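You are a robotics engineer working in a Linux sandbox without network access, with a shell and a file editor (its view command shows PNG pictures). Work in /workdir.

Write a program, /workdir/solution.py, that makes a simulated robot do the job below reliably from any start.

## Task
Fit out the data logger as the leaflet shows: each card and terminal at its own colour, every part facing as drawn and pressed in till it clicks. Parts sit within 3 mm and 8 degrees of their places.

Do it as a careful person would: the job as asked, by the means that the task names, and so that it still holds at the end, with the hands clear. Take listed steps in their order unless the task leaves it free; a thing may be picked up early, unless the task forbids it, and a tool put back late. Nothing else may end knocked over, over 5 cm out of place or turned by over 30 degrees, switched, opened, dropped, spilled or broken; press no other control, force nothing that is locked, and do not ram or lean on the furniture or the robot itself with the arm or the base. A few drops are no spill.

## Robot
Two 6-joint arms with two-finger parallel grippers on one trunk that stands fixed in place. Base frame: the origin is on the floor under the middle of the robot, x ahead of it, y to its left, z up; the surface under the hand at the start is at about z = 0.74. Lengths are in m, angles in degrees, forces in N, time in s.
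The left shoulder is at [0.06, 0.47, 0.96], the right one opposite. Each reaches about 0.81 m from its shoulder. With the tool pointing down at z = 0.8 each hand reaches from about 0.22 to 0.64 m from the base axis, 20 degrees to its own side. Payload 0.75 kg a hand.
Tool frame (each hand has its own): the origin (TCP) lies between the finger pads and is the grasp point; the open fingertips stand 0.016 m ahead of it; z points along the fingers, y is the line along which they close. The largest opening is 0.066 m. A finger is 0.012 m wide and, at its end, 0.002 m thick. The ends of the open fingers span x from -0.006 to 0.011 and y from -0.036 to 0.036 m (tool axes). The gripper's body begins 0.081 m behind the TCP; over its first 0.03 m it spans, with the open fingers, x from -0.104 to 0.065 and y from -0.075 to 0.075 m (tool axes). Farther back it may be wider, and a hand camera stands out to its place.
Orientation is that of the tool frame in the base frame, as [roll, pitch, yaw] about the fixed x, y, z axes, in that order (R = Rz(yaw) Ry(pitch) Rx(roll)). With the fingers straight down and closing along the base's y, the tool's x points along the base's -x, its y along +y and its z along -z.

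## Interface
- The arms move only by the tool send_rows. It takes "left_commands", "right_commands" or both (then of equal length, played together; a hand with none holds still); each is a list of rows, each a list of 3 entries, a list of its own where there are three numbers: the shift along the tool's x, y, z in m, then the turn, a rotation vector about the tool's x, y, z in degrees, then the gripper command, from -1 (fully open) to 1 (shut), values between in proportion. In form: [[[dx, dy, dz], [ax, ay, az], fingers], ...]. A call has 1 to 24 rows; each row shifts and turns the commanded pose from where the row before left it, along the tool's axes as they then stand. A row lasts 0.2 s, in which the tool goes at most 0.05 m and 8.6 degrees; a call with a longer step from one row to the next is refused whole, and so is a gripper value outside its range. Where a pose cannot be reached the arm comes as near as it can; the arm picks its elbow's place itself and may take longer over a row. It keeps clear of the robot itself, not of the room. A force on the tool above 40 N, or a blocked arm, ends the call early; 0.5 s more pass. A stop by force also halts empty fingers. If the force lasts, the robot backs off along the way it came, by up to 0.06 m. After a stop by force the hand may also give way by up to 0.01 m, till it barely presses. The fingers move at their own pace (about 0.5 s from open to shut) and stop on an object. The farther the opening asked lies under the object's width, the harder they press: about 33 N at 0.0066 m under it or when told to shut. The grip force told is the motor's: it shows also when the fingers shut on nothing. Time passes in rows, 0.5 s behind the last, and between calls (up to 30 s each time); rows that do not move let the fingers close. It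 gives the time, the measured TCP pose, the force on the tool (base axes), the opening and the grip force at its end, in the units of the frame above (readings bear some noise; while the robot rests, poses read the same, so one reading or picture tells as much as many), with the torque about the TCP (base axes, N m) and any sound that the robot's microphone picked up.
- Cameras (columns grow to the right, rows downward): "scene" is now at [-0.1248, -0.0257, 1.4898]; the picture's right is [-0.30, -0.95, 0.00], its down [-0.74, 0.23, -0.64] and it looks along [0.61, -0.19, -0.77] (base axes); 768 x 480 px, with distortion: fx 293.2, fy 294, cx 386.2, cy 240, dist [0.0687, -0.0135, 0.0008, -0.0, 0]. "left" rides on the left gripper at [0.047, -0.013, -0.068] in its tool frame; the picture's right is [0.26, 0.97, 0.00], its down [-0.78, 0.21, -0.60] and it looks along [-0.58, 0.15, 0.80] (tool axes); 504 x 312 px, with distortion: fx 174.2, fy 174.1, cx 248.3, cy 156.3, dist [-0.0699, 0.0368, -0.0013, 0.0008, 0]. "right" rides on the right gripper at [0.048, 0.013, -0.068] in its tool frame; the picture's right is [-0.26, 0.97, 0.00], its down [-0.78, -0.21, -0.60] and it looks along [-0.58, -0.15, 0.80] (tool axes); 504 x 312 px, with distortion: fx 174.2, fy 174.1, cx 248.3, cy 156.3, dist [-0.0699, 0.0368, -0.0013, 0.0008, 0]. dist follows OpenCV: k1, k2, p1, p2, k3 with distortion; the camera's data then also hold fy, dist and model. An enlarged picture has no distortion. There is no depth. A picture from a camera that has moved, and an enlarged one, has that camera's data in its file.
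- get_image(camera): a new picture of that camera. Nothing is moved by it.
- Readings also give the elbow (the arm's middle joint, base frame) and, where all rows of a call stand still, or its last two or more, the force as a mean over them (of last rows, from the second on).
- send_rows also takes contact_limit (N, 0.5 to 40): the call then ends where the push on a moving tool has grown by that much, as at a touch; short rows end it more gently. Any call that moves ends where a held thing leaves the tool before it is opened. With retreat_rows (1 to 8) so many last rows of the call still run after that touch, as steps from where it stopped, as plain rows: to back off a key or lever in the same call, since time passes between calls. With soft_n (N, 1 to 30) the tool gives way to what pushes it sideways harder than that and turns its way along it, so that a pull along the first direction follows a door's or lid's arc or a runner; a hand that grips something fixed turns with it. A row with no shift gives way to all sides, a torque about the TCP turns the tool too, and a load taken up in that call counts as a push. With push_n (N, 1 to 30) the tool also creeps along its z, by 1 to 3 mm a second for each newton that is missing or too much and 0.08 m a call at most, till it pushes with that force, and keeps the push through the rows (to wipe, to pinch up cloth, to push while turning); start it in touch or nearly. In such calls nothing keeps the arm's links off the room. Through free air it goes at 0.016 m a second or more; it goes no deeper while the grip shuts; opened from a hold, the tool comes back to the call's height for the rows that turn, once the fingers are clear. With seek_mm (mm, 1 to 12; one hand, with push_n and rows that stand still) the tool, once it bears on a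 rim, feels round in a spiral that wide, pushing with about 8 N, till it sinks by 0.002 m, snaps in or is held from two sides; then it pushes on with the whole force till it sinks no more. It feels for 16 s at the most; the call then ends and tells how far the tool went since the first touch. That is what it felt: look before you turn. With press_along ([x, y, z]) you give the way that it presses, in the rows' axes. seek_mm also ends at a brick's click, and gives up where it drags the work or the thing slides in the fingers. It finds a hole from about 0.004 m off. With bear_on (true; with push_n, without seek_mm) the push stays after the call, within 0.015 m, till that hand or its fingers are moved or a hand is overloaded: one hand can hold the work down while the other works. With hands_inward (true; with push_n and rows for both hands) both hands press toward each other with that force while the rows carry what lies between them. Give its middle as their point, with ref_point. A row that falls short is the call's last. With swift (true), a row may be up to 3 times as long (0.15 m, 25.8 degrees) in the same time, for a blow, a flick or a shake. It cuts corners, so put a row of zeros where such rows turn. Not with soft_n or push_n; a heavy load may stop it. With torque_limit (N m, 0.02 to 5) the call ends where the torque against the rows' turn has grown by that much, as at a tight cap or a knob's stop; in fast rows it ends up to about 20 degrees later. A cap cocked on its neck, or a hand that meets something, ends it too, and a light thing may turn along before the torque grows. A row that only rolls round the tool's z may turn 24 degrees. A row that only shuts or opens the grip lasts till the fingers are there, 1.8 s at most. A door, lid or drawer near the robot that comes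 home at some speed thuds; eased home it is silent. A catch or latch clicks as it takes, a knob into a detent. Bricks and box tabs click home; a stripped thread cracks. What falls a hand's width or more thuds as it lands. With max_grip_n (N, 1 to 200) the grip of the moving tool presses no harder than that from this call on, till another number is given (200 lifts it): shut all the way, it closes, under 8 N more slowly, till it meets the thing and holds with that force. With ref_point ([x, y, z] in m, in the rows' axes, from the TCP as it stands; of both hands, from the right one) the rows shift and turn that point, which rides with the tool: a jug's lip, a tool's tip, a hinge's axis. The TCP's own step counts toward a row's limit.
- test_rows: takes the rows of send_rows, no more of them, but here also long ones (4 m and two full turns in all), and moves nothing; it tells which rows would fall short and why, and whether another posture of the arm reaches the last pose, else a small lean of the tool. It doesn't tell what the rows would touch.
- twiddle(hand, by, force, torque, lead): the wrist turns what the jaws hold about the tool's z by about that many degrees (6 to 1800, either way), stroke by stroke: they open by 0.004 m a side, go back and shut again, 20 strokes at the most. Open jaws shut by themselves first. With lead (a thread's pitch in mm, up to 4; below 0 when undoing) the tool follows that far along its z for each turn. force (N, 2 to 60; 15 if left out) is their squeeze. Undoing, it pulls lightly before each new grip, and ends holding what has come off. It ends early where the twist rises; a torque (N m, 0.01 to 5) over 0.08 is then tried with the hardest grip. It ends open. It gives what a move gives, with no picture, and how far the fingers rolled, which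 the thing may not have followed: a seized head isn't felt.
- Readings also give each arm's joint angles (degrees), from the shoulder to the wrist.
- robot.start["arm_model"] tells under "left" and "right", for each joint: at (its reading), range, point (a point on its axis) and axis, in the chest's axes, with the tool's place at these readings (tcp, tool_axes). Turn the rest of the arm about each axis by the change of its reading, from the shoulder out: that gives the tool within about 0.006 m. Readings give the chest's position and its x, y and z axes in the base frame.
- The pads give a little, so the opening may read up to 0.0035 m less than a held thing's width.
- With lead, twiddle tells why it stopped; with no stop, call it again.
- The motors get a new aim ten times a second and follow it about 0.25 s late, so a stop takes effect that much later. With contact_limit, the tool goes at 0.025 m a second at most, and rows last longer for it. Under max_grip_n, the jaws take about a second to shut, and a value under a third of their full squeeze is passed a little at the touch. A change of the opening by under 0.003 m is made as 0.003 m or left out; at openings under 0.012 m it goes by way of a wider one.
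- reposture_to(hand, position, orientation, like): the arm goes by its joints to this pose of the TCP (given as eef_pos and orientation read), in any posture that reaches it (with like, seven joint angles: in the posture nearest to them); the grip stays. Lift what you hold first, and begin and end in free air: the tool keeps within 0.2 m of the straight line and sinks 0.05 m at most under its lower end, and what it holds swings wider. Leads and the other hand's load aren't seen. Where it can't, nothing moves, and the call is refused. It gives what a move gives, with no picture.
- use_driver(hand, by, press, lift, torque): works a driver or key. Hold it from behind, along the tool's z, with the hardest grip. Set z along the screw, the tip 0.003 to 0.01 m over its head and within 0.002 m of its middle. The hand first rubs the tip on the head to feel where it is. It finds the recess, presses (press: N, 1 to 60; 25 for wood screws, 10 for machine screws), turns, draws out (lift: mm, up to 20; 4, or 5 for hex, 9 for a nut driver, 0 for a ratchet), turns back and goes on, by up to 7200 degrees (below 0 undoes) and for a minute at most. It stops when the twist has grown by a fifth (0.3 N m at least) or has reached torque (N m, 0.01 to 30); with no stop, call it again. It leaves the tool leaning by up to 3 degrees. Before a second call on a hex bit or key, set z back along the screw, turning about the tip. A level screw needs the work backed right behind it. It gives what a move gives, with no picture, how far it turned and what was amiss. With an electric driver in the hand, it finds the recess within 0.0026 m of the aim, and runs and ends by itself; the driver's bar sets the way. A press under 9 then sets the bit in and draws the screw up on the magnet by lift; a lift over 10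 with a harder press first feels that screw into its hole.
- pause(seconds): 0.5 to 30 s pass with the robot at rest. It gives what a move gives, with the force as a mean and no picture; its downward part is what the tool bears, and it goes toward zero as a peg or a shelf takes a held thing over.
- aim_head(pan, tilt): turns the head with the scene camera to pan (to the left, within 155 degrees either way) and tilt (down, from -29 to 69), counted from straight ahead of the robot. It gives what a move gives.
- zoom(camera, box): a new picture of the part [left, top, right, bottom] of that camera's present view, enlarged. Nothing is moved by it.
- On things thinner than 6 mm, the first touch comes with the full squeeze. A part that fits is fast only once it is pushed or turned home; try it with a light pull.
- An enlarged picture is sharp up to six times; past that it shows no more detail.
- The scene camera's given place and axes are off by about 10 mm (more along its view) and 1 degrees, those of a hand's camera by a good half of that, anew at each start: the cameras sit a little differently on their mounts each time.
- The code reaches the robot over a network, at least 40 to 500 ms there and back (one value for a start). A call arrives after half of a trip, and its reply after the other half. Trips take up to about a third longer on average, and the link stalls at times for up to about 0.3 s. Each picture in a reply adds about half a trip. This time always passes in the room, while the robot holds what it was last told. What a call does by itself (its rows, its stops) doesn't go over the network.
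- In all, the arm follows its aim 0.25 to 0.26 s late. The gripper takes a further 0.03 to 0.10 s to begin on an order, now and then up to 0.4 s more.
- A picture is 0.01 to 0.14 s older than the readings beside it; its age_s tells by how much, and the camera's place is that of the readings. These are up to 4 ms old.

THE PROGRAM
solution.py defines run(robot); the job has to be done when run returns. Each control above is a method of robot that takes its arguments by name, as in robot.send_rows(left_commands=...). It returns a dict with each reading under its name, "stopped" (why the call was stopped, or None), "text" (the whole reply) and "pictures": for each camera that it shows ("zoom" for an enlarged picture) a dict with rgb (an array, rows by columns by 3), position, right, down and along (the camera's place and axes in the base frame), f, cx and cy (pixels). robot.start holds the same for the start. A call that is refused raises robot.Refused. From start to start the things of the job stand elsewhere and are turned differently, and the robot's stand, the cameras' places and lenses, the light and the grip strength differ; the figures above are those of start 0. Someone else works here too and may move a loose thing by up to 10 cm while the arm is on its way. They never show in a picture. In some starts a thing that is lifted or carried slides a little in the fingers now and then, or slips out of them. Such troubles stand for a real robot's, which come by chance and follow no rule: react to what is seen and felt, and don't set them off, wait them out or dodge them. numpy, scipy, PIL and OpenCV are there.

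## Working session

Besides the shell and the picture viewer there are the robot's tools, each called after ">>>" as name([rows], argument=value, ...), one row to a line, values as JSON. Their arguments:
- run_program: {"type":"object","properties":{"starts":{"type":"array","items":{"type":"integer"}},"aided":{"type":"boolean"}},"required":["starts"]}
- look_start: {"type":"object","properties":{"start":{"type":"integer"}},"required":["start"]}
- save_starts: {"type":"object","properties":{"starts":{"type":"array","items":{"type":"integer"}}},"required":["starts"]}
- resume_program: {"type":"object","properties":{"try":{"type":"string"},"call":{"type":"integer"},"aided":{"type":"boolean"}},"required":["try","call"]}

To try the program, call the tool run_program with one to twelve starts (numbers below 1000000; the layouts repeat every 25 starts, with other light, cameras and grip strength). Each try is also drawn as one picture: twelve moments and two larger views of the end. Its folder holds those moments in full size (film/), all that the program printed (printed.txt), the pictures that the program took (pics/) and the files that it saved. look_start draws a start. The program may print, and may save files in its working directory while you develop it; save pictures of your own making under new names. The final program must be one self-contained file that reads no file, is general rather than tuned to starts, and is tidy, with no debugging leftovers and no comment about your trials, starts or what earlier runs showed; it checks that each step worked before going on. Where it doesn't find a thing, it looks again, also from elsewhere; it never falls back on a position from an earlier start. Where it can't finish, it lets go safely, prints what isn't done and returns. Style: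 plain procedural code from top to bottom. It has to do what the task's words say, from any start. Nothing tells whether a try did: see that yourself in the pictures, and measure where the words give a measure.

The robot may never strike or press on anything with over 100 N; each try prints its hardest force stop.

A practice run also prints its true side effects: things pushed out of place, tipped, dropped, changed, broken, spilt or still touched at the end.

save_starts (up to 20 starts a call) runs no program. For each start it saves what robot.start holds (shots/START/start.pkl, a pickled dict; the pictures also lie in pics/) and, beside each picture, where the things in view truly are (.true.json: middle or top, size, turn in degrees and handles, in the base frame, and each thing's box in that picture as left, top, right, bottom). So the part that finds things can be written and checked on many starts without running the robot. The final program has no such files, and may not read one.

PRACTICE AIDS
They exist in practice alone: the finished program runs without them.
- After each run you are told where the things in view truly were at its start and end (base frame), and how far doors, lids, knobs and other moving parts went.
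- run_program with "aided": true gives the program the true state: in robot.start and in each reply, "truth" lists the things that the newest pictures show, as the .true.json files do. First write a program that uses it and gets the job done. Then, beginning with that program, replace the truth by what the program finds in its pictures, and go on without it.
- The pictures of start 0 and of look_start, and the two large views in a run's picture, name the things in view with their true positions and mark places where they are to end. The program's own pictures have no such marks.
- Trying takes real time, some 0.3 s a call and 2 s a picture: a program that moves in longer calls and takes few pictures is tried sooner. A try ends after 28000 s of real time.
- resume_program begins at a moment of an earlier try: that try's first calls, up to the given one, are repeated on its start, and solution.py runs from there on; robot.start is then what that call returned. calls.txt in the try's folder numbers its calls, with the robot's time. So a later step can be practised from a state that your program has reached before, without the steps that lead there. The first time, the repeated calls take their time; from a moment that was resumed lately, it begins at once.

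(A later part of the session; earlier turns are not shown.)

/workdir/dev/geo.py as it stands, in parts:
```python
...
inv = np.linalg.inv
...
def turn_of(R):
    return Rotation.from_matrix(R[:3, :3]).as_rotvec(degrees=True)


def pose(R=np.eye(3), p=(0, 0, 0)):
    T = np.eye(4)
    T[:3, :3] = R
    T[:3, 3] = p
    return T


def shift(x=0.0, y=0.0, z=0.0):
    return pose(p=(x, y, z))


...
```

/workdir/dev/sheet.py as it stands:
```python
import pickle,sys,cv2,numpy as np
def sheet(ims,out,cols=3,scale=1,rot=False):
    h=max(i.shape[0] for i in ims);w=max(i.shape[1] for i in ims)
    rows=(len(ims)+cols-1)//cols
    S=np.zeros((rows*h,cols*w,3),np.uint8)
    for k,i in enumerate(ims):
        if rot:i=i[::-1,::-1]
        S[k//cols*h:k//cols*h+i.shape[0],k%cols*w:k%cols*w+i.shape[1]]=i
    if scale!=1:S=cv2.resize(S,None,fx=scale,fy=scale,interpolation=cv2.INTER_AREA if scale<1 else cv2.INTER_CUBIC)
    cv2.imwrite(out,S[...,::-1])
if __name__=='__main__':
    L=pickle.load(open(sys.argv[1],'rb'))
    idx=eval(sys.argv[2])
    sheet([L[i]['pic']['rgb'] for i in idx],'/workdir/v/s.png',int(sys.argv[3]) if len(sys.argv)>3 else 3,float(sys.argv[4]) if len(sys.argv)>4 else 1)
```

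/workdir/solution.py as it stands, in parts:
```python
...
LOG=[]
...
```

```bash
cd /workdir/dev; cat base0.py; cat m3.py; cat m4.py; cat m5.py
```

```text
import numpy as np, cv2, pickle
from scipy.spatial.transform import Rotation as Rot
def rotv(v): return Rot.from_rotvec(np.radians(v)).as_matrix()
def vrot(R): return np.degrees(Rot.from_matrix(R).as_rotvec())
def pose(R=np.eye(3),p=(0,0,0)):
    T=np.eye(4);T[:3,:3]=R;T[:3,3]=p;return T
inv=np.linalg.inv
DOWN=np.diag([-1.,1,-1])
def orient(yaw=0,lean=0,flip=False):
    R=rotv([0,0,yaw])@rotv([0,-lean,0])@DOWN
    return R@rotv([0,0,180]) if flip else R
def read(r,h):
    return pose(Rot.from_euler('xyz',r[h+'_orientation'],degrees=True).as_matrix(),r[h+'_eef_pos'])
S={}
LOG=[]
def begin(robot):
    S['robot']=robot;S['r']=robot.start
    S['cmd']={h:read(robot.start,h) for h in('left','right')}
    S['grip']={'left':-1,'right':-1}
def rows_to(A,B,g,step=0.03,ang=7,hold=0):
    d=B[:3,3]-A[:3,3];w=vrot(A[:3,:3].T@B[:3,:3])
    n=max(1,int(np.ceil(max(np.linalg.norm(d)/step,np.linalg.norm(w)/ang))))
    rows=[]
    for i in range(n):
        R=A[:3,:3]@rotv(w*i/n)
        rows.append([(R.T@d/n).tolist(),(w/n).tolist(),g])
    return rows+[[[0,0,0],[0,0,0],g]]*hold
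def move(h,T,g=None,step=0.03,ang=7,hold=0,**kw):
    if g is not None:S['grip'][h]=g
    rows=rows_to(S['cmd'][h],T,S['grip'][h],step,ang,hold)
    for i in range(0,len(rows),24):
        r=S['robot'].send_rows(**{h+'_commands':rows[i:i+24]},**kw);S['r']=r
        if r['stopped']:print('STOP',r['stopped']);break
    S['cmd'][h]=T.copy()
    return r
def show(h,tag=''):
    r=S['r'];M=read(r,h);C=S['cmd'][h]
    print(tag,'t',r['t'],'p',M[:3,3].round(4),'err mm',((M[:3,3]-C[:3,3])*1e3).round(1),'deg',vrot(M[:3,:3]@C[:3,:3].T).round(1),'F',r[h+'_force'],'q',r[h+'_joint angles'],'w',r[h+'_gripper_width'],r['stopped'])
def proj(p,P):
    d=np.array(P)-p['position']
    x,y,z=d@p['right'],d@p['down'],d@p['along']
    if 'dist' in p:
        k=p['dist'];r2=(x*x+y*y)/z**2;s=1+k[0]*r2+k[1]*r2*r2
    else:s=1
    return p['cx']+p['f']*x/z*s,p['cy']+p['f']*y/z*s
def zoom_at(cam,p,P,w):
    u,v=proj(p,P);H,W=p['rgb'].shape[:2];h=w*H/W
    u=np.clip(u,w/2,W-w/2);v=np.clip(v,h/2,H-h/2)
    return S['robot'].zoom(camera=cam,box=[int(u-w/2),int(v-h/2),int(u+w/2),int(v+h/2)])
def shots(h,pts,w=126,tag=''):
    """full picture + zooms; logs everything"""
    p=S['robot'].get_image(camera=h)['pictures'][h]
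    LOG.append(dict(tag=tag,cam=h,pic=p,r={k:v for k,v in S['r'].items() if k not in('pictures','text')}))
    for P in pts:
        q=zoom_at(h,p,P[:3],P[3] if len(P)>3 else w)['pictures']['zoom']
        LOG.append(dict(tag=tag,cam=h,pic=q,r=LOG[-1]['r']))
def save(): pickle.dump(LOG,open('log.pkl','wb'))
from dv import *
from kin0 import rd
from itertools import product
par=dict(ta=-4.8,tb=4.8,ti=0.,to=1.2,ba=-17.,bb=16.,bi=3.5,bo=13.,tz=16.)
def build(p,w):
    globals().update(p);out=[]
    for s in(-1,1):
        V=((np.array([[bb,bo,-15],[tb,to,tz],[tb,ti,tz],[ta,ti,tz],[ba,bi,-30]])+[0,w/2,0])*[1,s,1])[::s]
        n=np.tile([1.,0,0],(4,1))
        out.append(dict(edges=np.stack([V[:-1],V[1:],n,n],1),sharp=np.ones(4,bool),corners=V,planes=None))
    return out
def coarse(v,sh):
    P,uv,n,_,_=edge_points(sh,np.eye(4),v,(),6)
    g=v['tone'].mean(2);g=np.minimum(g,np.percentile(g,15)+0.5);g=cv2.GaussianBlur(g,(0,0),1.5)
    D=np.array(list(product(np.arange(-20,21,2.),repeat=3)))
    sgn=-n
    U=project(v,P[None]+D[:,None])
    sc=(sample(g,U+3*sgn)-sample(g,U-3*sgn)).mean(1)
    print(sc.max().round(2),sc.min().round(2),end=' ');return shift(*D[sc.argmax()])
groups=[]
for s in range(12):
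    d=pickle.load(open(f'../shots/{s}/start.pkl','rb'))
    for h in('left','right'):
        v=make_view(d['pictures'][h]);v['T']=inv(rd(d,h))@v['T'];v['key']=66.
        pass
        groups.append(dict(views=[v],T=coarse(v,build(par,66)),spread=[5,5,5,.4,.4,.4]))
L=pickle.load(open('../runs/007_start0/log.pkl','rb'))+pickle.load(open('../runs/006_start0/log.pkl','rb'))
vs=[]
for l in L:
    if l['tag'] in('own','finger') and l['r']['right_gripper_width']>0.025:
        v=make_view(l['pic']);v['T']=groups[1]['views'][0]['T'];v['key']=l['r']['right_gripper_width']*1e3;vs.append(v)
groups.append(dict(views=vs,T=groups[1]['T'],spread=[5,5,5,.4,.4,.4]))
bundle(build,par,groups,[k for k in par if k not in('tz','ta')],iters=((12,5),(10,4),(6,2),(4,1.5),(3,1),(3,.8)))
X=np.array([np.r_[g['T'][:3,3],turn_of(g['T'])] for g in groups]);print(X[::3],X.mean(0),X.std(0))
sheet([draw(v,[(build(par,v['key']),g['T'])],scale=1.5,gap=2) for g,v in [(groups[-1],vs[i]) for i in(1,3,4)]+[(groups[i],groups[i]['views'][0]) for i in (4,)]],'../v/s.png',2)
from dv import *
from kin0 import rd
L=pickle.load(open('../runs/005_start0/log.pkl','rb'));L6=pickle.load(open('../runs/006_start0/log.pkl','rb'));G0=pickle.load(open('g0.pkl','rb'))
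MOUNT={'right':shift(1.67-2.56,8.56,-9.26),'left':shift(-1.26-2.56,5.67,10.53)}
par=dict(zb=20.7,px=64.,py=96.,pr=3.,zc=19.,cr=6.,pitch=28.,y0=62.,lx0=-29.,lx1=-21.,lw=8.,lz=21.5,gx=21.5,ghx=35.4,ghy=1.3,gt=4.,gz=51.,gl=2.3,gd=4.,gc=5.,cx=32.,chx_=15.5,chy_=1.3,ct=2.8,cz=29.,cl=1.,cd=2.,
 ox=46.,oy0=86.,oy1=-46.,orad=5.,oz=80.,pin=2.5,pz=88.,sx=-49.5,sd=6.3,st=2.2,sl=1.2,sdp=2.,sz=28.5,s2=61.5,s3=17.,s4=-35.,w2=7.9,w3=11.4,w4=15.4,rx=28.,ry=-76.5,rd_=15.3,rw=10.3,rt=2.2,rz=27.,scx=59.,scy=91.,scr=2.5,chx=-41.6,chy=-76.7,chs=5.,chz=22.,
 jx0=-128.,jx1=112.,jy=300.,jr=10.,fx=72.,fy=104.,fz=5.,ft=3.,ky=142.,kx=0.,khx=35.5,khy=1.4,kt=3.5,kz=22.,kl=2.,kd=3.,kc=5.,
 b0=8.,b1=64.,bt=0.8,bx=35.,tx0=-4.5,tx1=25.5,kx0=-29.,kx1=3.,kz0=54.,kz1=74.,kr=2.,ke=1.5,lbx=12.5,lby=4.,kw=7.)
par.update(zb=21.6,px=64.7,py=96.5,pr=4,zc=20,cr=5,lx0=-29,lx1=-21,lz=22.8,gx=20,ghx=35.3,ghy=1.3,gt=4,gz=52,gl=2.2,gd=3.5,gc=4.7,cx=30,chx_=15.4,chy_=1.2,ct=3,cz=28.6,cl=1.2,cd=2,ox=44,oz=82.6,pz=89,
 sx=-50,sd=6.4,st=2,sl=1,sdp=1.7,sz=29.6,s2=62,s3=18,s4=-34,w2=7.9,w3=11.65,w4=15.4,rx=28,ry=-76,rd_=15.4,rw=10.4,rt=2,rz=27.6,scx=59.5,scy=91,chx=-42,chy=-76,chz=23.3,khx=35.3,khy=1.3,kt=4,kz=22.3,kl=2.2,kd=3.5,kc=4.7,
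 b0=7,b1=62,tx0=-5,tx1=25,kx0=-28,kx1=4,kz0=58,lbx=13,ke=1.5,fz=4.5,fy=104.3,fx=72.3)
for k in range(4):par.update({n+str(k):0. for n in('dx','dy','ro','pi')})
def card(p):
    globals().update(p)
    blk=loft(*[ring(kx0+e,kx1-e,-kw+e,kw-e,z,kr-e+0.01) for z,e in((kz0,ke*.9),(kz0+ke*.3,ke*.3),(kz0+ke,0),(kz1-ke,0),(kz1-ke*.3,ke*.3),(kz1,ke*.9))])
    return [box(-bx,bx,-bt,bt,b0,b1),box(tx0,tx1,-bt,bt,0,b0),blk,mark(ring((kx0+kx1)/2-lbx,(kx0+kx1)/2+lbx,-lby,lby,kz1))]
def build(p,key=None):
    globals().update(p)
    sh=[box(-68,68,-100,100,0,zc,cr),box(-px,px,-py,py,zc,zb,pr)]
    for k in range(4):
        y=y0-pitch*k
        sh+=[box(lx0,lx1,y-lw,y+lw,zb,lz)]+pocket(gx,y,ghx,ghy,gt,zb,gz,gl,gd,gc)+pocket(cx,y,chx_,chy_,ct,zb,cz,cl,cd)
        sh+=pocket(kx,ky+40*k,khx,khy,kt,0,kz,kl,kd,kc)+moved(card(p),shift(p['dx%d'%k],ky+40*k+p['dy%d'%k],0)@pose(rot(p['ro%d'%k],p['pi%d'%k],0)))
    for y in(oy0,oy1):sh+=[rod(ox,y,orad,zb,oz),rod(ox,y,pin,oz,pz)]
    for y,w in((s2,w2),(s3,w3),(s4,w4)):sh+=pocket(sx,y,sd,w,st,zb,sz,sl,sdp)
    sh+=pocket(rx,ry,rd_,rw,rt,zb,rz,sl,sdp)+[box(chx-chs,chx+chs,chy-chs,chy+chs,zb,chz)]
    sh+=[mark(circle(a*scx,b*scy,zb,scr)) for a in(-1,1) for b in(-1,1)]
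    sh+=[box(jx0,jx1,-jy,jy,-8,0,jr),box(-fx,-fx+ft,-fy,fy,0,fz),box(fx-ft,fx,-fy,fy,0,fz),box(-fx+ft,fx-ft,-fy,-fy+ft,0,fz),box(-fx+ft,fx-ft,fy-ft,fy,0,fz)]
    return sh
groups=[]
W=shift(-543,45,-748)
def group(tag,ls,g=None):
    vs=[]
    for l in ls:
        v=make_view(l['pic']);T0=v['T'].copy();g=G0.get(tag,G0['top']) if g is None else g
        v['T']=W@pose(rot(*g[3:])@v['T'][:3,:3],v['T'][:3,3]+g[:3])
        if 'cam' in l:
            h=l['cam'];v['cover']=moved(finger_hulls(66),v['T']@inv(T0)@rd(l['r'],h)@MOUNT[h])
        vs.append(v)
    groups.append(dict(views=vs,T=np.eye(4),tag=tag,spread=[5,5,5,2,2,2]))
def coarse(g,sh):
    v=g['views'][0];best=(0,)
    P,uv,n,_,_=edge_points(sh,g['T'],v,v.get('cover',()),4)
    gx_=cv2.Sobel(v['tone'],cv2.CV_32F,1,0)/4;gy_=cv2.Sobel(v['tone'],cv2.CV_32F,0,1)/4
    J=np.dstack([(gx_**2).sum(2),(gx_*gy_).sum(2),(gy_**2).sum(2)]);J/=(J[...,0]+J[...,2]+(3*v['grain'])**2)[...,None];J=cv2.GaussianBlur(J,(0,0),1.2)
    K=np.c_[n[:,0]**2-.5,2*n[:,0]*n[:,1],n[:,1]**2-.5]
    C=v['T'][:3,3];out=[]
    for a in np.arange(-8,8.1,.6):
      for b in np.arange(-8,8.1,.6):
        for c in(-4,-2,0,2,4):
            T=nudged(g['T'],np.r_[0,0,0,v['T'][:3,:3]@[a,b,c]],C)
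            out.append(((sample(J,project(v,apply(T,P[::2])))*K[::2]).sum(1).mean(),T))
    out.sort(key=lambda o:-o[0])
    rs=[fit(sh,T,[v],v.get('cover',()),(5,3,2),(10,10,10,3,3,3)) for _,T in out[:6]]
    g['T'],sc,_=max(rs,key=lambda r:r[1]);print(g['tag'],round(sc,2),end='; ')
if __name__=='__main__':
    for tag in('top','top2','side','front','radio'):group(tag,[l for l in L if l['tag']==tag])
    for tag in('cardside','cardfront','c3','c4'):group(tag,[l for l in L if l['tag']==tag],np.zeros(6))
    for g in groups[4:]:coarse(g,build(par))
    g=groups[5];g['T']=max((fit(build(par),nudged(g['T'],np.random.randn(6)*[2,2,2,1,1,1],np.array([0,262,40.])),g['views'][1:],g['views'][1]['cover'],(10,5,3),pivot=np.array([0,262,40.])) for i in range(15)),key=lambda r:r[1])[0]
    for g in groups:g['views']=g['views'][1:]
    group('s',[dict(pic=js('../runs/003_start0/pics/00%d_zoom'%i)) for i in(6,7,8)])
    pickle.dump(groups,open('groups.pkl','wb'))
    bundle(build,par,groups,[],iters=((8,3),(4,1.5)))
    bundle(build,par,groups,[k for k in par if k not in('jy','kz1','sx','y0','pitch','s2','s3','s4','zb','kx','ky','ry','rx','dx0')],iters=((4,1.3),(3,1),(3,1),(3,.8),(3,.8)),sig=.5)
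    pickle.dump((par,groups),open('m4.pkl','wb'))
    ims=[draw(groups[g]['views'][k],[(build(par),groups[g]['T'])],groups[g]['views'][k].get('cover',()),scale=1.5,gap=2) for g,k in((5,0),(7,0))]
    sheet(ims,'../v/s.png',2)
from dv import *
from kin0 import rd
import m4
L=m4.L;L6=m4.L6
_,G=pickle.load(open('m4.pkl','rb'))
par=dict(b0=7.5,b1=60.,tx0=-5.,tx1=25.,kx0=-28.,kx1=4.,kz0=56.,kz1=74.,kw=7.,kr=2.,lbx=13.,lby=4.,lz=74.1,bx=35.)
def card(p,key=None):
    globals().update(p)
    one=[box(-bx,bx,-.8,.8,b0,b1),box(tx0,tx1,-.8,.8,0,b0),pebble(kx0,kx1,-kw,kw,kz0,kz1,kr),mark(ring(-12-lbx,-12+lbx,-lby,lby,lz))]
    return sum((moved(one,shift(0,142+40*k,0))+pocket(0,142+40*k,35.25,1.3,4,0,22,2,2,4.75) for k in range(4)),[])
bundle(card,par,G[5:9],list(par),iters=((6,2),(4,1.3),(3,1),(3,.8)),sig=.5)
par=dict(h=23.,sz=19.,sx=-4.,ch=1.,cd=1.,wr=2.6,wx=1.,pitch=7.5)
def term(p,n):
    globals().update(p);w=3.75*n
    return [loft(ring(-6+ch,6-ch,-w+ch,w-ch,0),ring(-6,6,-w,w,cd),ring(-6,6,-w,w,sz)),box(sx,6,-w,w,sz,h)]+[mark(circle(wx,pitch*(k-(n-1)/2),h,wr)) for k in range(n)]
def view(l,key=None):
    v=make_view(l['pic']);v['cover']=moved(finger_hulls(66),rd(l['r'],l['cam'])@m4.MOUNT[l['cam']]);v['key']=key;return v
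def search(sh,T0,v,pivot,n=400):
    P,uv,nn,_,_=edge_points(sh,T0,v,(),4);out=[]
    gx_=cv2.Sobel(v['tone'],cv2.CV_32F,1,0)/4;gy_=cv2.Sobel(v['tone'],cv2.CV_32F,0,1)/4
    J=np.dstack([(gx_**2).sum(2),(gx_*gy_).sum(2),(gy_**2).sum(2)]);J/=(J[...,0]+J[...,2]+(3*v['grain'])**2)[...,None];J=cv2.GaussianBlur(J,(0,0),3)
    K=np.c_[nn[:,0]**2-.5,2*nn[:,0]*nn[:,1],nn[:,1]**2-.5]
    D=np.random.uniform(-25,25,(20000,3));sc=(sample(J,project(v,apply(T0,P[::3])[None]+D[:,None]))*K[::3]).sum(2).mean(1)
    rs=[fit(sh,shift(*D[i])@T0,[v],v['cover'],(12,6,3),(10,10,10,5,5,5)) for i in np.argsort(-sc)[:8]]
    return max(rs,key=lambda r:r[1])[0]
def lying(c,yaw,mid):
    # truth: its own x (width) at yaw; try four ways up
    return [pose(rot(z=yaw)@rot(x=s*90)@rot(z=90*t),c)@shift(*-np.array(mid)) for s in(1,-1) for t in(1,-1)]
groups=[]
for i,n,c,yaw in((1,4,(443,-279,754),50),(3,4,(443,-279,754),50),(5,4,(443,-279,754),50),(7,3,(428,-148,754),142),(9,2,(266,-130,746),-87)):
    v=view(L6[i],n);sh=term(par,n)
    Ts=[search(sh,T,v,np.array(c,float)) for T in lying(c,yaw,(0,0,11.5)) if T[2,0]>0]
    rs=[fit(sh,T,[v],v['cover'],(3,)) for T in Ts];print([round(r[1],2) for r in rs],[turn_of(T).round() for T in Ts])
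    groups.append(dict(views=[v],T=max(rs,key=lambda r:r[1])[0]))
bundle(term,par,groups,list(par),iters=((6,2),(4,1.3),(3,1),(3,.8)),sig=.5)
ims=[draw(g['views'][0],[(term(par,g['views'][0]['key']),g['T'])],scale=1,gap=2) for g in groups]
par=dict(px=15.,py=10.,pz=8.,bz1=20.,br=2.,sx0=-14.,sx1=4.,sy=9.,sz=21.5,ax=11.,nr=3.2,nz=25.,ar=3.8,az=49.)
def radio(p,key=None):
    globals().update(p)
    return [box(-px,px,-py,py,0,pz),pebble(-18,18,-12,12,pz,bz1,br),box(sx0,sx1,-sy,sy,bz1,sz),rod(ax,0,nr,bz1,nz),loft(circle(ax,0,nz,ar-1),circle(ax,0,nz+1.5,ar),circle(ax,0,az-1.5,ar),circle(ax,0,az,ar-1))]
groups=[]
for l in(L[11],L6[11],):
    v=view(l);sh=radio(par)
    Ts=[search(sh,T,v,0) for T in lying((524,-189,760),52+0,(0,0,24.5))+[pose(rot(z=52+a)@rot(x=s*90),(524,-189,760))@shift(0,0,-24.5) for s in(1,-1) for a in(0,90,180,270)] if abs(T[2,1])>.9]
    rs=[fit(sh,T,[v],v['cover'],(3,)) for T in Ts];print([round(r[1],2) for r in rs])
    groups.append(dict(views=[v],T=max(rs,key=lambda r:r[1])[0]))
bundle(radio,par,groups,list(par),iters=((12,4),(6,2),(4,1.3),(3,1),(3,.8)),sig=1)
ims+=[draw(g['views'][0],[(radio(par),g['T'])],scale=1,gap=2) for g in groups]
par=dict(r=3.,hr=2.7,hy=66.)
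def bar(p,key=None):
    globals().update(p)
    return [box(-7,7,-73,73,0,10,r)]+[mark(circle(0,s*hy,10,hr)) for s in(1,-1)]
vs=[view(L6[i]) for i in(14,13)]
groups=[dict(views=vs,T=search(bar(par),pose(rot(z=-121+90),(563,-310,748)),vs[0],0))]
bundle(bar,par,groups,list(par),iters=((12,4),(6,2),(4,1.3),(3,1),(3,.8)),sig=1)
ims+=[draw(v,[(bar(par),groups[0]['T'])],scale=1,gap=2) for v in vs]
sheet(ims,'../v/s.png',3)
```

```bash
cd /workdir; ls shots/0 shots/0/pics start0 start0/pics; cat shots/0/pics/000_scene.true.json | head -80
```

```text
shots/0:
pics
start.pkl

shots/0/pics:
000_left.json
000_left.png
000_left.true.json
000_right.json
000_right.png
000_right.true.json
000_scene.json
000_scene.png
000_scene.true.json

start0:
pics

start0/pics:
000_left.json
000_left.png
000_right.json
000_right.png
000_scene.json
000_scene.png
{"time_s": 0.0, "things": [{"name": "power card", "centre": [0.543, 0.137, 0.785], "size": [0.014, 0.07, 0.074], "yaw": -90.0, "tilt": 0, "foot_top_z": [0.748, 0.822], "box": [269, 224, 279, 249]}, {"name": "processor card", "centre": [0.543, 0.217, 0.785], "size": [0.014, 0.07, 0.074], "yaw": -90.0, "tilt": 0, "foot_top_z": [0.748, 0.822], "box": [241, 230, 253, 256]}, {"name": "input card", "centre": [0.543, 0.097, 0.785], "size": [0.014, 0.07, 0.074], "yaw": -90.0, "tilt": 0, "foot_top_z": [0.748, 0.822], "box": [283, 221, 292, 246]}, {"name": "memory card", "centre": [0.543, 0.177, 0.785], "size": [0.014, 0.07, 0.074], "yaw": -90.0, "tilt": 0, "foot_top_z": [0.748, 0.822], "box": [255, 227, 266, 253]}, {"name": "card retainer", "centre": [0.563, -0.31, 0.753], "size": [0.146, 0.014, 0.01], "yaw": -121.0, "tilt": 0, "foot_top_z": [0.748, 0.758], "box": [388, 205, 429, 216]}, {"name": "radio module", "centre": [0.524, -0.189, 0.76], "size":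 [0.024, 0.036, 0.049], "yaw": 52.0, "tilt": 90, "foot_top_z": [0.748, 0.772], "box": [369, 218, 384, 230]}, {"name": "two way terminal", "centre": [0.266, -0.13, 0.746], "size": [0.015, 0.012, 0.023], "yaw": -87.0, "tilt": 90, "foot_top_z": [0.74, 0.752], "box": [379, 291, 387, 301]}, {"name": "three way terminal", "centre": [0.428, -0.148, 0.754], "size": [0.022, 0.012, 0.023], "yaw": 142.0, "tilt": 90, "foot_top_z": [0.748, 0.76], "box": [369, 245, 378, 255]}, {"name": "four way terminal", "centre": [0.443, -0.279, 0.754], "size": [0.03, 0.012, 0.023], "yaw": 50.0, "tilt": 90, "foot_top_z": [0.748, 0.76], "box": [406, 232, 417, 242]}, {"name": "red work t-shirt", "centre": [0.527, -0.512, 0.784], "corners": [[0.438, -0.441, 0.743], [0.461, -0.657, 0.747], [0.636, -0.584, 0.75], [0.59, -0.437, 0.802]], "top_z": 0.884, "own_corners": [[0.433, -0.52, 0.743], [0.537, -0.494, 0.742], [0.446, -0.637, 0.752], [0.459, -0.453, 0.741]], "lies_open": 0.12, "neck": [0.636, -0.544, 0.744], "box": [437, 166, 512, 230]}, {"name": "logger chassis", "centre": [0.543, -0.045, 0.793], "size": [0.2, 0.136, 0.09], "yaw": -90.0, "tilt": 0, "foot_top_z": [0.748, 0.837], "box": [300, 200, 369, 254]}, {"name": "logger assembly jig", "centre": [0.535, -0.045, 0.755], "size": [0.6, 0.24, 0.03], "yaw": -90.0, "tilt": 0, "foot_top_z": [0.74, 0.77], "box": [239, 193, 433, 289]}, {"name": "yellow bench cloth", "centre": [0.738, 0.645, 0.764], "corners": [[0.672, 0.691, 0.743], [0.679, 0.571, 0.754], [0.807, 0.585, 0.761], [0.803, 0.756, 0.741]], "top_z": 0.818, "own_corners": [[0.802, 0.673, 0.742], [0.807, 0.585, 0.761], [0.679, 0.571, 0.754], [0.803, 0.756, 0.741]], "lies_open": 0.17, "box": [72, 214, 132, 257]}]}
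```

View /workdir/start0/pics/000_scene.png

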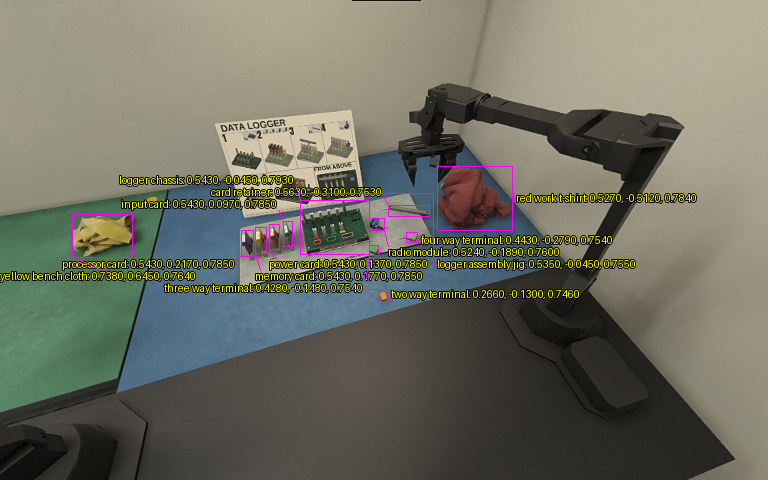

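```bash
cd /workdir/dev; cat e4.py; ls ../runs/007_start0 ../runs/003_start0/pics; python3 -c "
import pickle
for r in ('005','006','007'):
    L=pickle.load(open(f'../runs/{r}_start0/log.pkl','rb'));print(r,[(i,l['tag']) for i,l in enumerate(L)])
"
```

```text
def run(robot):
    begin(robot)
    def go(T,h='right',g=None):
        move(h,T,g,hold=3)
    go(pose(orient(0,0),[0.33,-0.08,0.90]))
    for g in(-1,0,0.7):
        go(S['cmd']['right'],g=g)
        p=robot.get_image(camera='right')['pictures']['right']
        shots('right',[],tag='own')
        for b in([150,80,390,229],):
            LOG.append(dict(tag='own',cam='right',pic=robot.zoom(camera='right',box=b)['pictures']['zoom'],r=LOG[-1]['r']))
    go(pose(orient(-90,40),[0.33,0.25,0.98]),'left')
    go(pose(orient(-90,80),[0.33,0.10,1.0]),'left')
    for yaw in(0,45,90):
        go(pose(orient(yaw,0),[0.33,-0.08,0.90]),g=-1)
        shots('left',[[0.33,-0.08,0.97,260],[0.33,-0.08,0.92,120]],tag='other')
    go(pose(orient(-90,0),[0.33,0.35,1.0]),'left')
    # pressing
    D=[]
    def rec(tag):D.append(dict(tag=tag,cmd=S['cmd']['right'].copy(),r={k:v for k,v in S['r'].items() if k not in('pictures','text')}))
    for yaw,lean,P in((0,0,(0.33,-0.25)),(0,45,(0.38,-0.03)),(90,45,(0.36,-0.22))):
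        go(pose(orient(yaw,lean),[*P,0.85]),g=1)
        go(pose(orient(yaw,lean),[*P,0.79]));rec('free')
        for z in(0.77,0.76,0.75,0.74,0.73,0.72,0.71,0.70,0.71,0.72,0.73,0.74,0.75,0.76,0.77,0.79):
            r=move('right',pose(orient(yaw,lean),[*P,z]),hold=3,step=0.005);rec('press');show('right')
            if r['stopped']:break
            if np.linalg.norm(r['right_force'])>30:break
        go(pose(orient(yaw,lean),[*P,0.85]))
    pickle.dump(D,open('press.pkl','wb'))
    save()
../runs/003_start0/pics:
000_left.json
000_left.png
000_right.json
000_right.png
000_scene.json
000_scene.png
001_zoom.json
001_zoom.png
002_zoom.json
002_zoom.png
003_zoom.json
003_zoom.png
004_zoom.json
004_zoom.png
005_zoom.json
005_zoom.png
006_zoom.json
006_zoom.png
007_zoom.json
007_zoom.png
008_zoom.json
008_zoom.png

../runs/007_start0:
calls.txt
film
film.png
log.pkl
pics
press.pkl
printed.txt
solution.py
005 [(0, 'top'), (1, 'top'), (2, 'top'), (3, 'top'), (4, 'top'), (5, 'top2'), (6, 'top2'), (7, 'top2'), (8, 'top2'), (9, 'top2'), (10, 'radio'), (11, 'radio'), (12, 'radio'), (13, 'radio'), (14, 'side'), (15, 'side'), (16, 'side'), (17, 'front'), (18, 'front'), (19, 'front'), (20, 'front'), (21, 'cardside'), (22, 'cardside'), (23, 'cardfront'), (24, 'cardfront'), (25, 'cardfront'), (26, 'c3'), (27, 'c3'), (28, 'c3'), (29, 'c4'), (30, 'c4')]
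006 [(0, 't4'), (1, 't4'), (2, 't4'), (3, 't4'), (4, 't4'), (5, 't4'), (6, 't3'), (7, 't3'), (8, 't2'), (9, 't2'), (10, 'radio'), (11, 'radio'), (12, 'bar'), (13, 'bar'), (14, 'bar'), (15, 'leaf'), (16, 'leaf'), (17, 'leaf'), (18, 'leaf'), (19, 'finger'), (20, 'fs'), (21, 'finger'), (22, 'fs'), (23, 'finger'), (24, 'fs'), (25, 'finger'), (26, 'fs'), (27, 'finger'), (28, 'fs')]
007 [(0, 'own'), (1, 'own'), (2, 'own'), (3, 'own'), (4, 'own'), (5, 'own'), (6, 'other'), (7, 'other'), (8, 'other'), (9, 'other'), (10, 'other'), (11, 'other'), (12, 'other'), (13, 'other'), (14, 'other')]
```

```bash
cd /workdir/dev; python3 sheet.py ../runs/006_start0/log.pkl "[16,17,18,1,3,5,7,9,11,13,14,22]" 3
```

```text
(no output)
```

View /workdir/v/s.png

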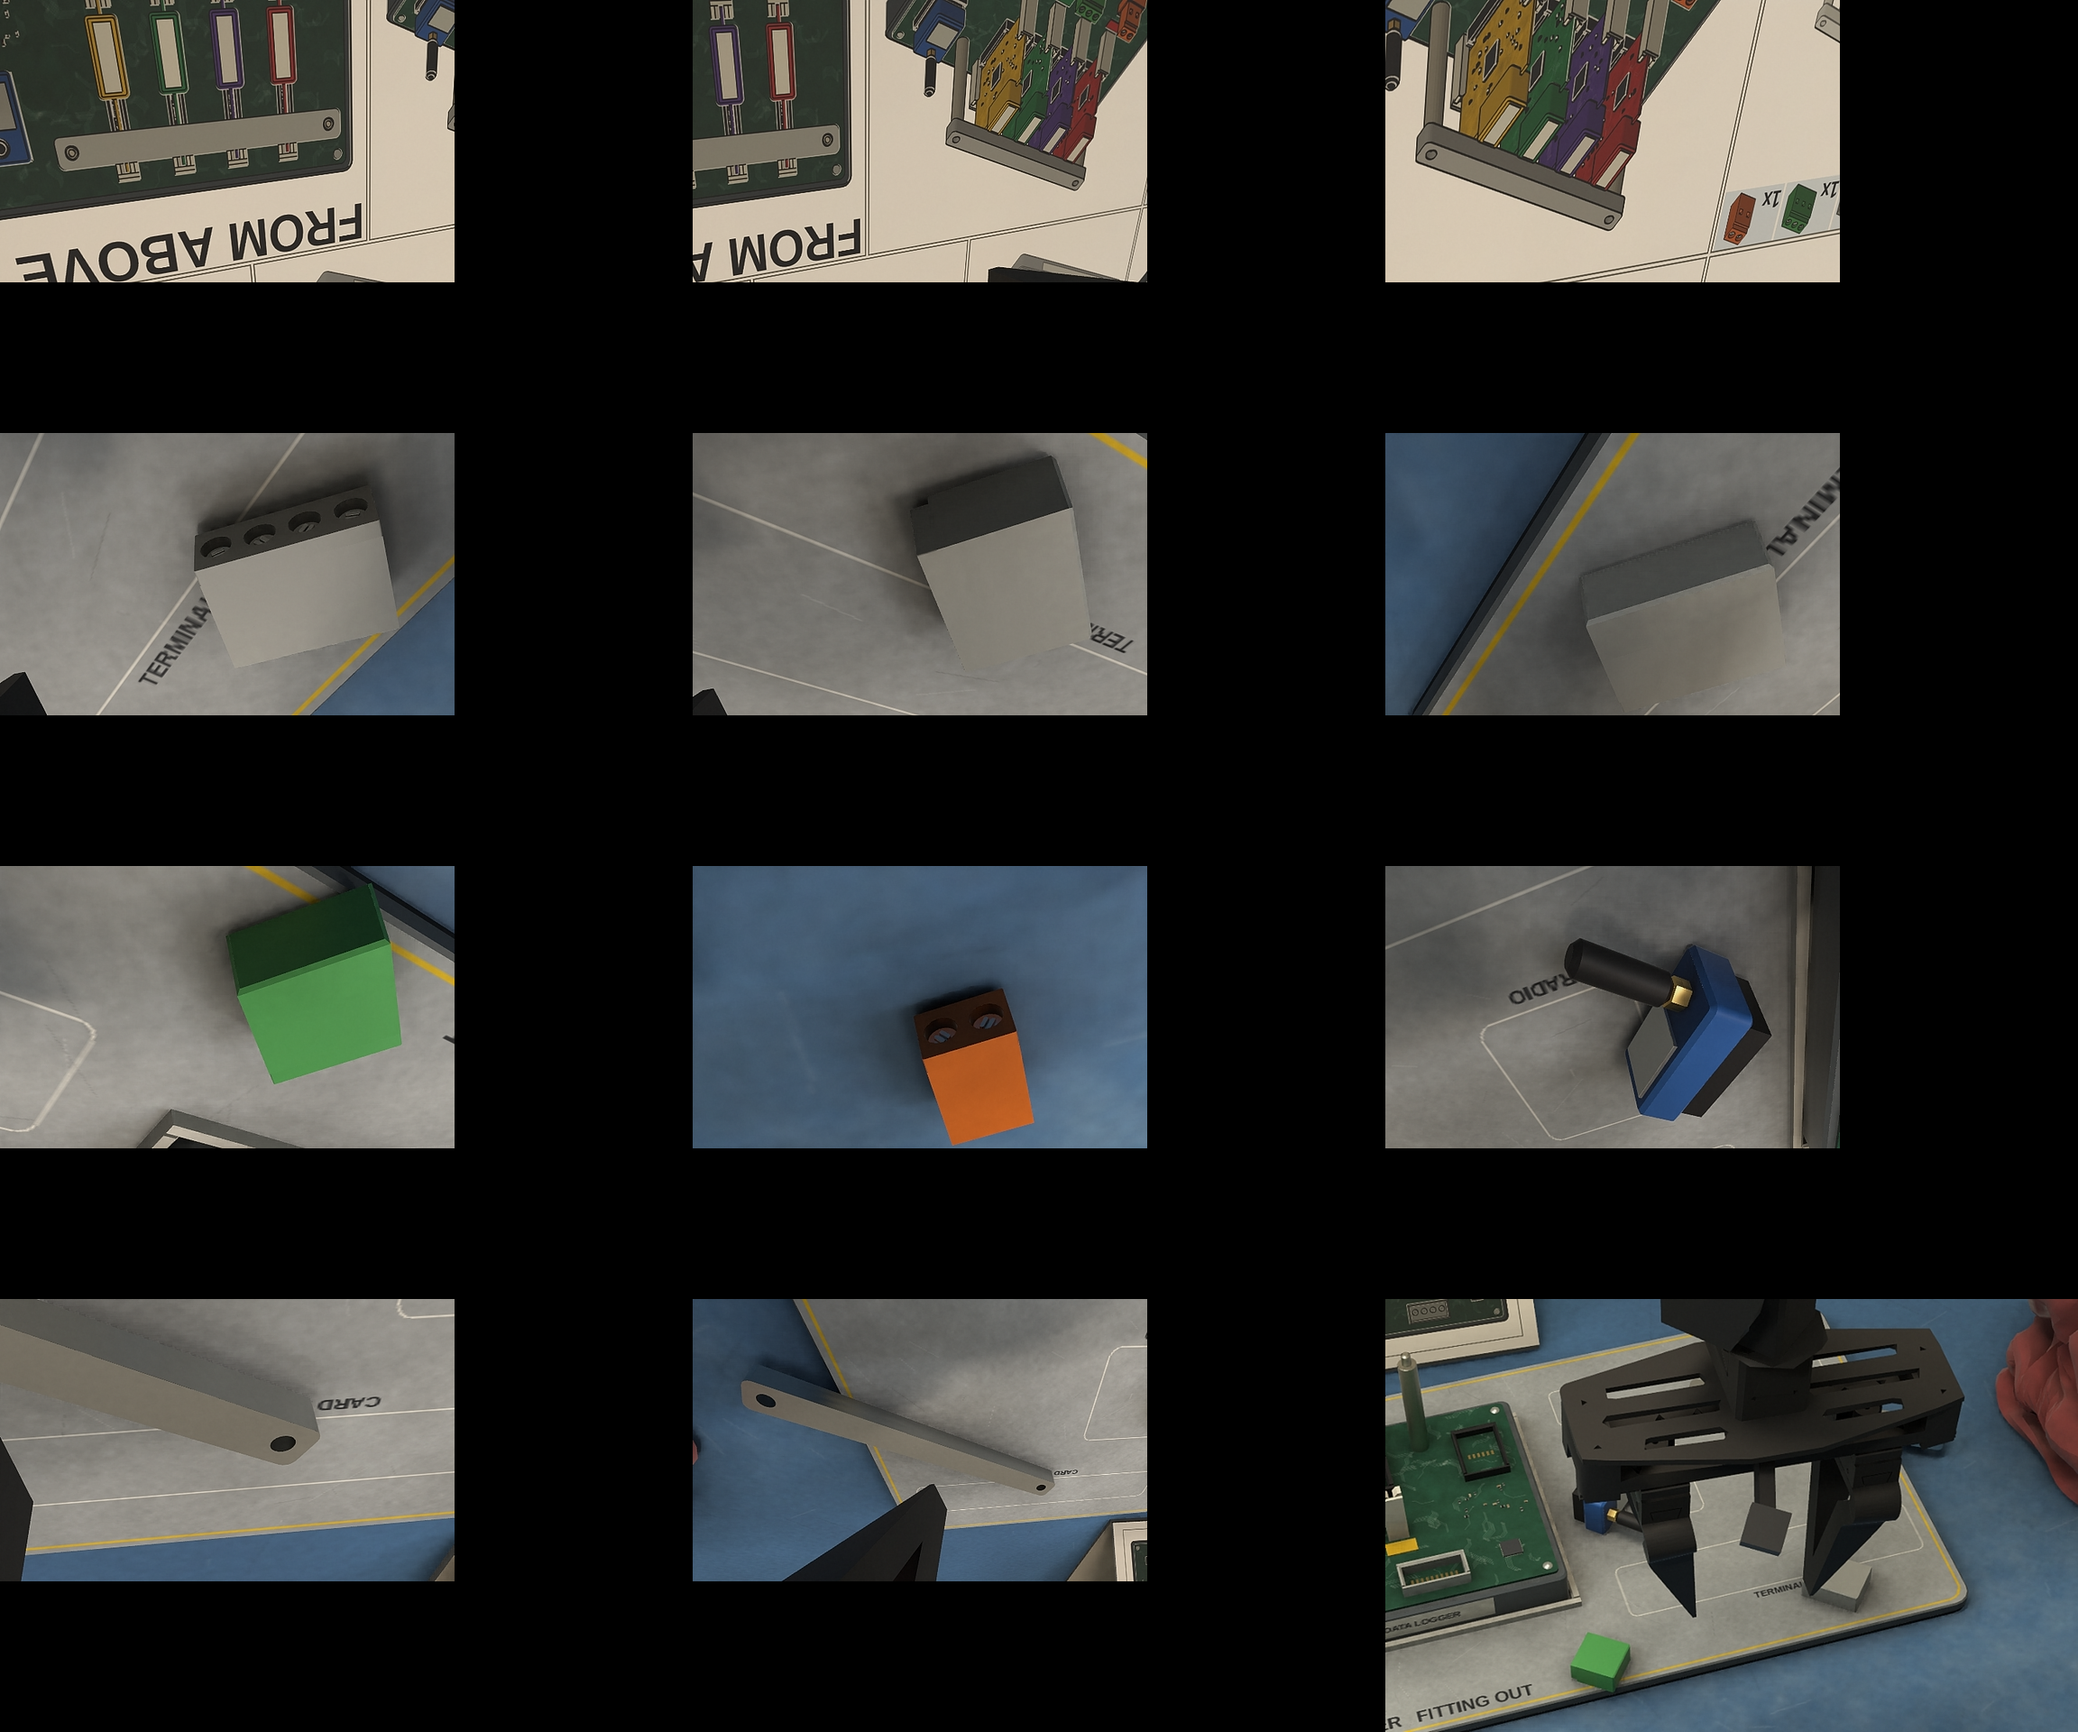

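```bash
cd /workdir; python3 -c "
import json,pickle,numpy as np
for s in range(12):
    d=pickle.load(open(f'shots/{s}/start.pkl','rb'))
    T={}
    for c in('left','right','scene'):
        for t in json.load(open(f'shots/{s}/pics/000_{c}.true.json'))['things']:T[t['name']]=t
    o=f'{s} '
    for n in('logger chassis','card retainer','radio module','two way terminal','three way terminal','four way terminal'):
        t=T.get(n)
        o+=n.split()[0][:3]+('-- ' if t is None else str([int(round(1000*x)) for x in t['centre']]).replace(' ','')+f\"y{t['yaw']:.0f}t{t['tilt']} \")
    print(o, d['head pan, tilt'], np.round(d['left_eef_pos'],2), np.round(d['right_eef_pos'],2))
    print('     ',[ (n,t['centre']) for n,t in T.items() if not any(k in n for k in ('card','logger','terminal','radio'))])
"; cat runs/007_start0/calls.txt | head -20
```

```text
0 log[543,-45,793]y-90t0 car[563,-310,753]y-121t0 rad[524,-189,760]y52t90 two[266,-130,746]y-87t90 thr[428,-148,754]y142t90 fou[443,-279,754]y50t90  [-17.4, 50.5] [0.36 0.66 0.96] [ 0.42 -0.3   1.01]
      [('red work t-shirt', [0.527, -0.512, 0.784]), ('yellow bench cloth', [0.738, 0.645, 0.764])]
1 log[543,5,793]y-90t0 car[652,-186,753]y-77t0 rad[645,-318,752]y-79t90 two[435,-209,754]y-17t90 thr[455,-64,754]y-84t90 fou[438,-272,754]y99t90  [3.2, 56.4] [0.33 0.12 1.04] [ 0.34 -0.24  1.08]
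      [('red work t-shirt', [0.527, -0.462, 0.784])]
2 log[543,5,793]y-90t0 car[643,-235,753]y178t0 rad[435,116,760]y-34t90 two[456,-119,754]y-101t90 thr[421,-92,754]y76t90 fou[458,-236,754]y-73t90  [13.6, 52.0] [0.34 0.69 0.99] [ 0.35 -0.22  1.06]
      [('red work t-shirt', [0.527, -0.462, 0.784])]
3 log[543,-45,793]y-90t0 car[597,-302,753]y-153t0 rad[683,-72,764]y4t0 two[453,-251,754]y16t90 thr[423,-215,754]y-102t90 fou[430,-334,754]y-45t90  [-2.1, 40.8] [0.34 0.08 1.02] [ 0.39 -0.28  1.  ]
      [('red work t-shirt', [0.527, -0.512, 0.784])]
4 log[543,5,793]y-90t0 car[595,-227,753]y-38t0 rad[392,98,764]y160t0 two[448,-211,754]y-112t90 thr[418,-129,754]y56t90 fou[431,-265,754]y-175t90  [-8.1, 42.2] [0.27 0.1  1.06] [ 0.31 -0.17  1.07]
      []
5 log[543,-45,793]y-90t0 car[666,-269,750]y100t16 rad[520,-282,760]y178t90 two[398,-217,747]y-39t90 thr[436,-146,754]y179t90 fou[340,-211,746]y88t90  [9.1, 41.8] [0.35 0.06 1.02] [ 0.39 -0.29  1.05]
      [('red work t-shirt', [0.527, -0.512, 0.784])]
6 log[543,5,793]y-90t0 car[632,-267,753]y-12t0 rad[416,94,760]y-81t90 two[456,-129,754]y-94t90 thr[427,-78,754]y66t90 fou[511,-242,754]y18t90  [-7.4, 40.4] [0.34 0.1  1.03] [ 0.31 -0.17  1.05]
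      []
7 log[543,-95,793]y-90t0 car[535,-362,753]y88t0 rad[565,-238,760]y56t90 two[449,-347,754]y19t90 thr[505,-264,754]y-70t90 fou[404,-391,751]y68t73  [-14.8, 40.1] [0.29 0.02 1.05] [ 0.43 -0.36  0.99]
      [('red work t-shirt', [0.527, -0.562, 0.784])]
8 log[543,-45,793]y-90t0 car[585,-195,753]y164t0 rad[670,-278,752]y45t90 two[515,-291,754]y-13t90 thr[365,-165,746]y-106t90 fou[398,-309,750]y-21t94  [-10.8, 43.0] [0.34 0.07 1.  ] [ 0.36 -0.21  1.05]
      [('red work t-shirt', [0.527, -0.512, 0.784])]
9 log[543,5,793]y-90t0 car[603,-265,753]y104t0 rad[513,-186,760]y-43t90 two[367,-264,746]y80t90 thr[431,-152,754]y144t90 fou[456,-275,754]y-22t90  [5.1, 55.8] [0.28 0.07 1.09] [ 0.43 -0.31  1.02]
      [('red work t-shirt', [0.527, -0.462, 0.784])]
10 log[543,5,793]y-90t0 car[528,-284,753]y-102t0 rad[436,91,760]y88t90 two[427,-245,754]y66t90 thr[501,-124,754]y-64t90 fou[467,-282,754]y-23t90  [-9.5, 57.9] [0.28 0.07 1.08] [ 0.33 -0.25  1.06]
      [('red work t-shirt', [0.527, -0.462, 0.784])]
11 log[543,5,793]y-90t0 car[552,-238,753]y-26t0 rad[409,118,760]y142t90 two[457,-128,754]y-122t90 thr[421,-43,754]y119t90 fou[405,-241,751]y-177t91  [-14.3, 59.0] [0.33 0.14 1.05] [ 0.37 -0.19  1.02]
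      [('red work t-shirt', [0.527, -0.462, 0.784])]
1 3.1 s send_rows
2 4.6 s send_rows
3 4.9 s get_image
4 5.2 s get_image
5 5.6 s zoom
6 7.5 s send_rows
7 7.8 s get_image
8 8.1 s get_image
9 8.5 s zoom
10 10.4 s send_rows
11 10.6 s get_image
12 11.0 s get_image
13 11.3 s zoom
14 15.6 s send_rows
15 18.1 s send_rows
16 20.1 s send_rows
17 20.3 s get_image
18 20.7 s zoom
19 21.1 s zoom
20 23.9 s send_rows
```

```bash
cd /workdir/dev; cat > kin.py <<'EOF'
SIDE = {'left': 1, 'right': -1}
LOW = np.array([-175, -104, 2, -175, -105, -175])
HIGH = np.array([175, 70, 178, 175, 126, 175])


def spin(axis, angle):
    """Poses turned by the angles about one coordinate axis."""
    a = np.radians(angle)
    i, j = (axis + 1) % 3, (axis + 2) % 3
    T = np.tile(np.eye(4), np.shape(a) + (1, 1))
    T[..., i, i] = T[..., j, j] = np.cos(a)
    T[..., j, i], T[..., i, j] = np.sin(a), -np.sin(a)
    return T


def frames(hand, q):
    """The frames of the six joints and of the tool, for joint angles q (one set or many)."""
    q, s = np.asarray(q, float), SIDE[hand]
    waist = shift(60, 470 * s, 960) @ spin(2, -s * q[..., 0])
    shoulder = waist @ spin(1, q[..., 1])
    elbow = shoulder @ shift(60, 0, 300) @ spin(1, q[..., 2])
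    forearm = elbow @ shift(z=300) @ spin(2, -s * q[..., 3])
    wrist = forearm @ spin(1, q[..., 4])
    roll = wrist @ spin(2, -s * q[..., 5])
    return waist, shoulder, elbow, forearm, wrist, roll, roll @ shift(z=199.7)


def tool_at(hand, q):
    return frames(hand, q)[6]


def jacobian(hand, q):
    """The tool's shift (mm) and turn (degrees) for each degree of each joint."""
    F, s = frames(hand, q), SIDE[hand]
    axes = np.array([-s * F[k][:3, 2] if k in (0, 3, 5) else F[k][:3, 1] for k in range(6)])
    arms = np.array([F[6][:3, 3] - F[k][:3, 3] for k in range(6)])
    return np.r_[np.radians(np.cross(axes, arms)).T, axes.T]


def joints_for(hand, T, bend=1):
    """Joint angles that put the tool at T with the wrist bent the given way; nan where it is too far."""
    s = SIDE[hand]
    d = T[..., :3, 3] - 199.7 * T[..., :3, 2] - [60, 470 * s, 960]
    upper, offset = np.hypot(60, 300), np.arctan2(60, 300)
    cosine = ((d ** 2).sum(-1) - upper ** 2 - 300 ** 2) / (600 * upper)
    e = np.arccos(np.where(np.abs(cosine) < 1, cosine, np.nan))
    lift = np.arctan2(np.hypot(d[..., 0], d[..., 1]), d[..., 2]) - np.arctan2(300 * np.sin(e), upper + 300 * np.cos(e))
    heading = np.arctan2(d[..., 1], d[..., 0])
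    R = spin(1, -np.degrees(lift + e)) @ spin(2, -np.degrees(heading)) @ T
    return np.degrees(np.stack([-s * heading, lift - offset, e + offset,
                                -s * np.arctan2(bend * R[..., 1, 2], bend * R[..., 0, 2]),
                                bend * np.arccos(R[..., 2, 2].clip(-1, 1)),
                                -s * np.arctan2(bend * R[..., 2, 1], -bend * R[..., 2, 0])], -1))


def leaning(heading, lean, flip=0):
    """The tool pointing down, leaning toward the heading; flipped, its camera is on the upper side."""
    return spin(2, heading) @ spin(1, 180 - np.asarray(lean, float)) @ spin(2, 180 * np.asarray(flip, float))

EOF
cat > xb.py <<'EOF'
import pickle
np.set_printoptions(precision=2,suppress=True,linewidth=200)
S={};LOG=[]
def Q(h,r=None):return np.delete((r or S['r'])[h+'_joint angles'],2)
def rd(h,r=None):
    r=r or S['r'];return pose(Rotation.from_euler('xyz',r[h+'_orientation'],degrees=True).as_matrix(),np.array(r[h+'_eef_pos'])*1e3)
def begin(robot):
    S.update(robot=robot,r=robot.start,cmd={h:rd(h,robot.start) for h in SIDE},grip={h:-1 for h in SIDE})
def note(tag,h,**kw):
    LOG.append(dict(tag=tag,h=h,cmd=S['cmd'][h].copy(),r={k:v for k,v in S['r'].items() if k not in('pictures',)},**kw))
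def repo(h,q):
    T=tool_at(h,q)
    S['r']=S['robot'].reposture_to(hand=h,position=(T[:3,3]/1e3).tolist(),orientation=Rotation.from_matrix(T[:3,:3]).as_euler('xyz',degrees=True).tolist(),like=np.insert(q,2,0).tolist())
    S['cmd'][h]=T
def send(h,Ts,hold=0,g=None,**kw):
    if g is not None:S['grip'][h]=g
    rows=[];C=S['cmd'][h]
    for T in list(Ts)+[None]*hold:
        T=C if T is None else T
        D=inv(C)@T;rows.append([(D[:3,3]/1e3).tolist(),turn_of(D).tolist(),S['grip'][h]]);C=T
    for i in range(0,len(rows),24):
        S['r']=S['robot'].send_rows(**{h+'_commands':rows[i:i+24]},**kw)
        if S['r']['stopped']:
            print('STOP',S['r']['stopped']);C=rd(h);break
    S['cmd'][h]=C
def shot(cam,box=None,tag=''):
    p=S['robot'].get_image(camera=cam)['pictures'][cam] if box is None else S['robot'].zoom(camera=cam,box=[int(b) for b in box])['pictures']['zoom']
    LOG.append(dict(tag=tag,cam=cam,pic=p,r={k:v for k,v in S['r'].items() if k not in('pictures',)}))
    return p
def save():pickle.dump(LOG,open('log.pkl','wb'))
EOF
cat > x1.py <<'EOF'
def run(robot):
    begin(robot)
    for h,P,hd,ln in(('right',(500,-60,900),0,50),('left',(400,250,900),0,0)):
        q0=joints_for(h,shift(*P)@leaning(hd,ln));t=S['r']['t']
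        repo(h,q0);print(h,q0,Q(h)-q0,S['r']['t']-t);note('repo',h)
        if h=='right':print(S['r']['text'])
        for k in range(4):
            send(h,[],1);print(' hold',Q(h)-q0,S['r']['t']-t)
        S['r']=robot.pause(seconds=10);print(' pause',Q(h)-q0)
        for d in [0.25*k for k in list(range(1,9))+list(range(7,-9,-1))+list(range(-7,1))]:
            q=q0+d*np.array([1,1,-1,1,1,1])
            send(h,[tool_at(h,q)],1);note('step',h,q=q);print(d,Q(h)-q,(rd(h)[:3,3]-tool_at(h,Q(h))[:3,3]).round(1),S['r'][h+'_force'])
    save()
EOF
cat geo.py kin.py xb.py x1.py > ../solution.py
cat geo.py kin.py > /tmp/t.py; cat >> /tmp/t.py <<'EOF'
q=np.random.uniform(LOW,HIGH,(5,6));q[:,1]=20;q[:,2]=60
for h in SIDE:
  T=tool_at(h,q);print(np.abs(joints_for(h,T,np.sign(q[:,4]))-q).max())
print(leaning(0,0).round(2),leaning(0,30).round(2))
EOF
python3 /tmp/t.py
```

```text
2.842170943040401e-14
2.842170943040401e-14
[[-1.  0.  0.  0.]
 [ 0.  1.  0.  0.]
 [-0.  0. -1.  0.]
 [ 0.  0.  0.  1.]] [[-0.87  0.    0.5   0.  ]
 [ 0.    1.    0.    0.  ]
 [-0.5   0.   -0.87  0.  ]
 [ 0.    0.    0.    1.  ]]
```

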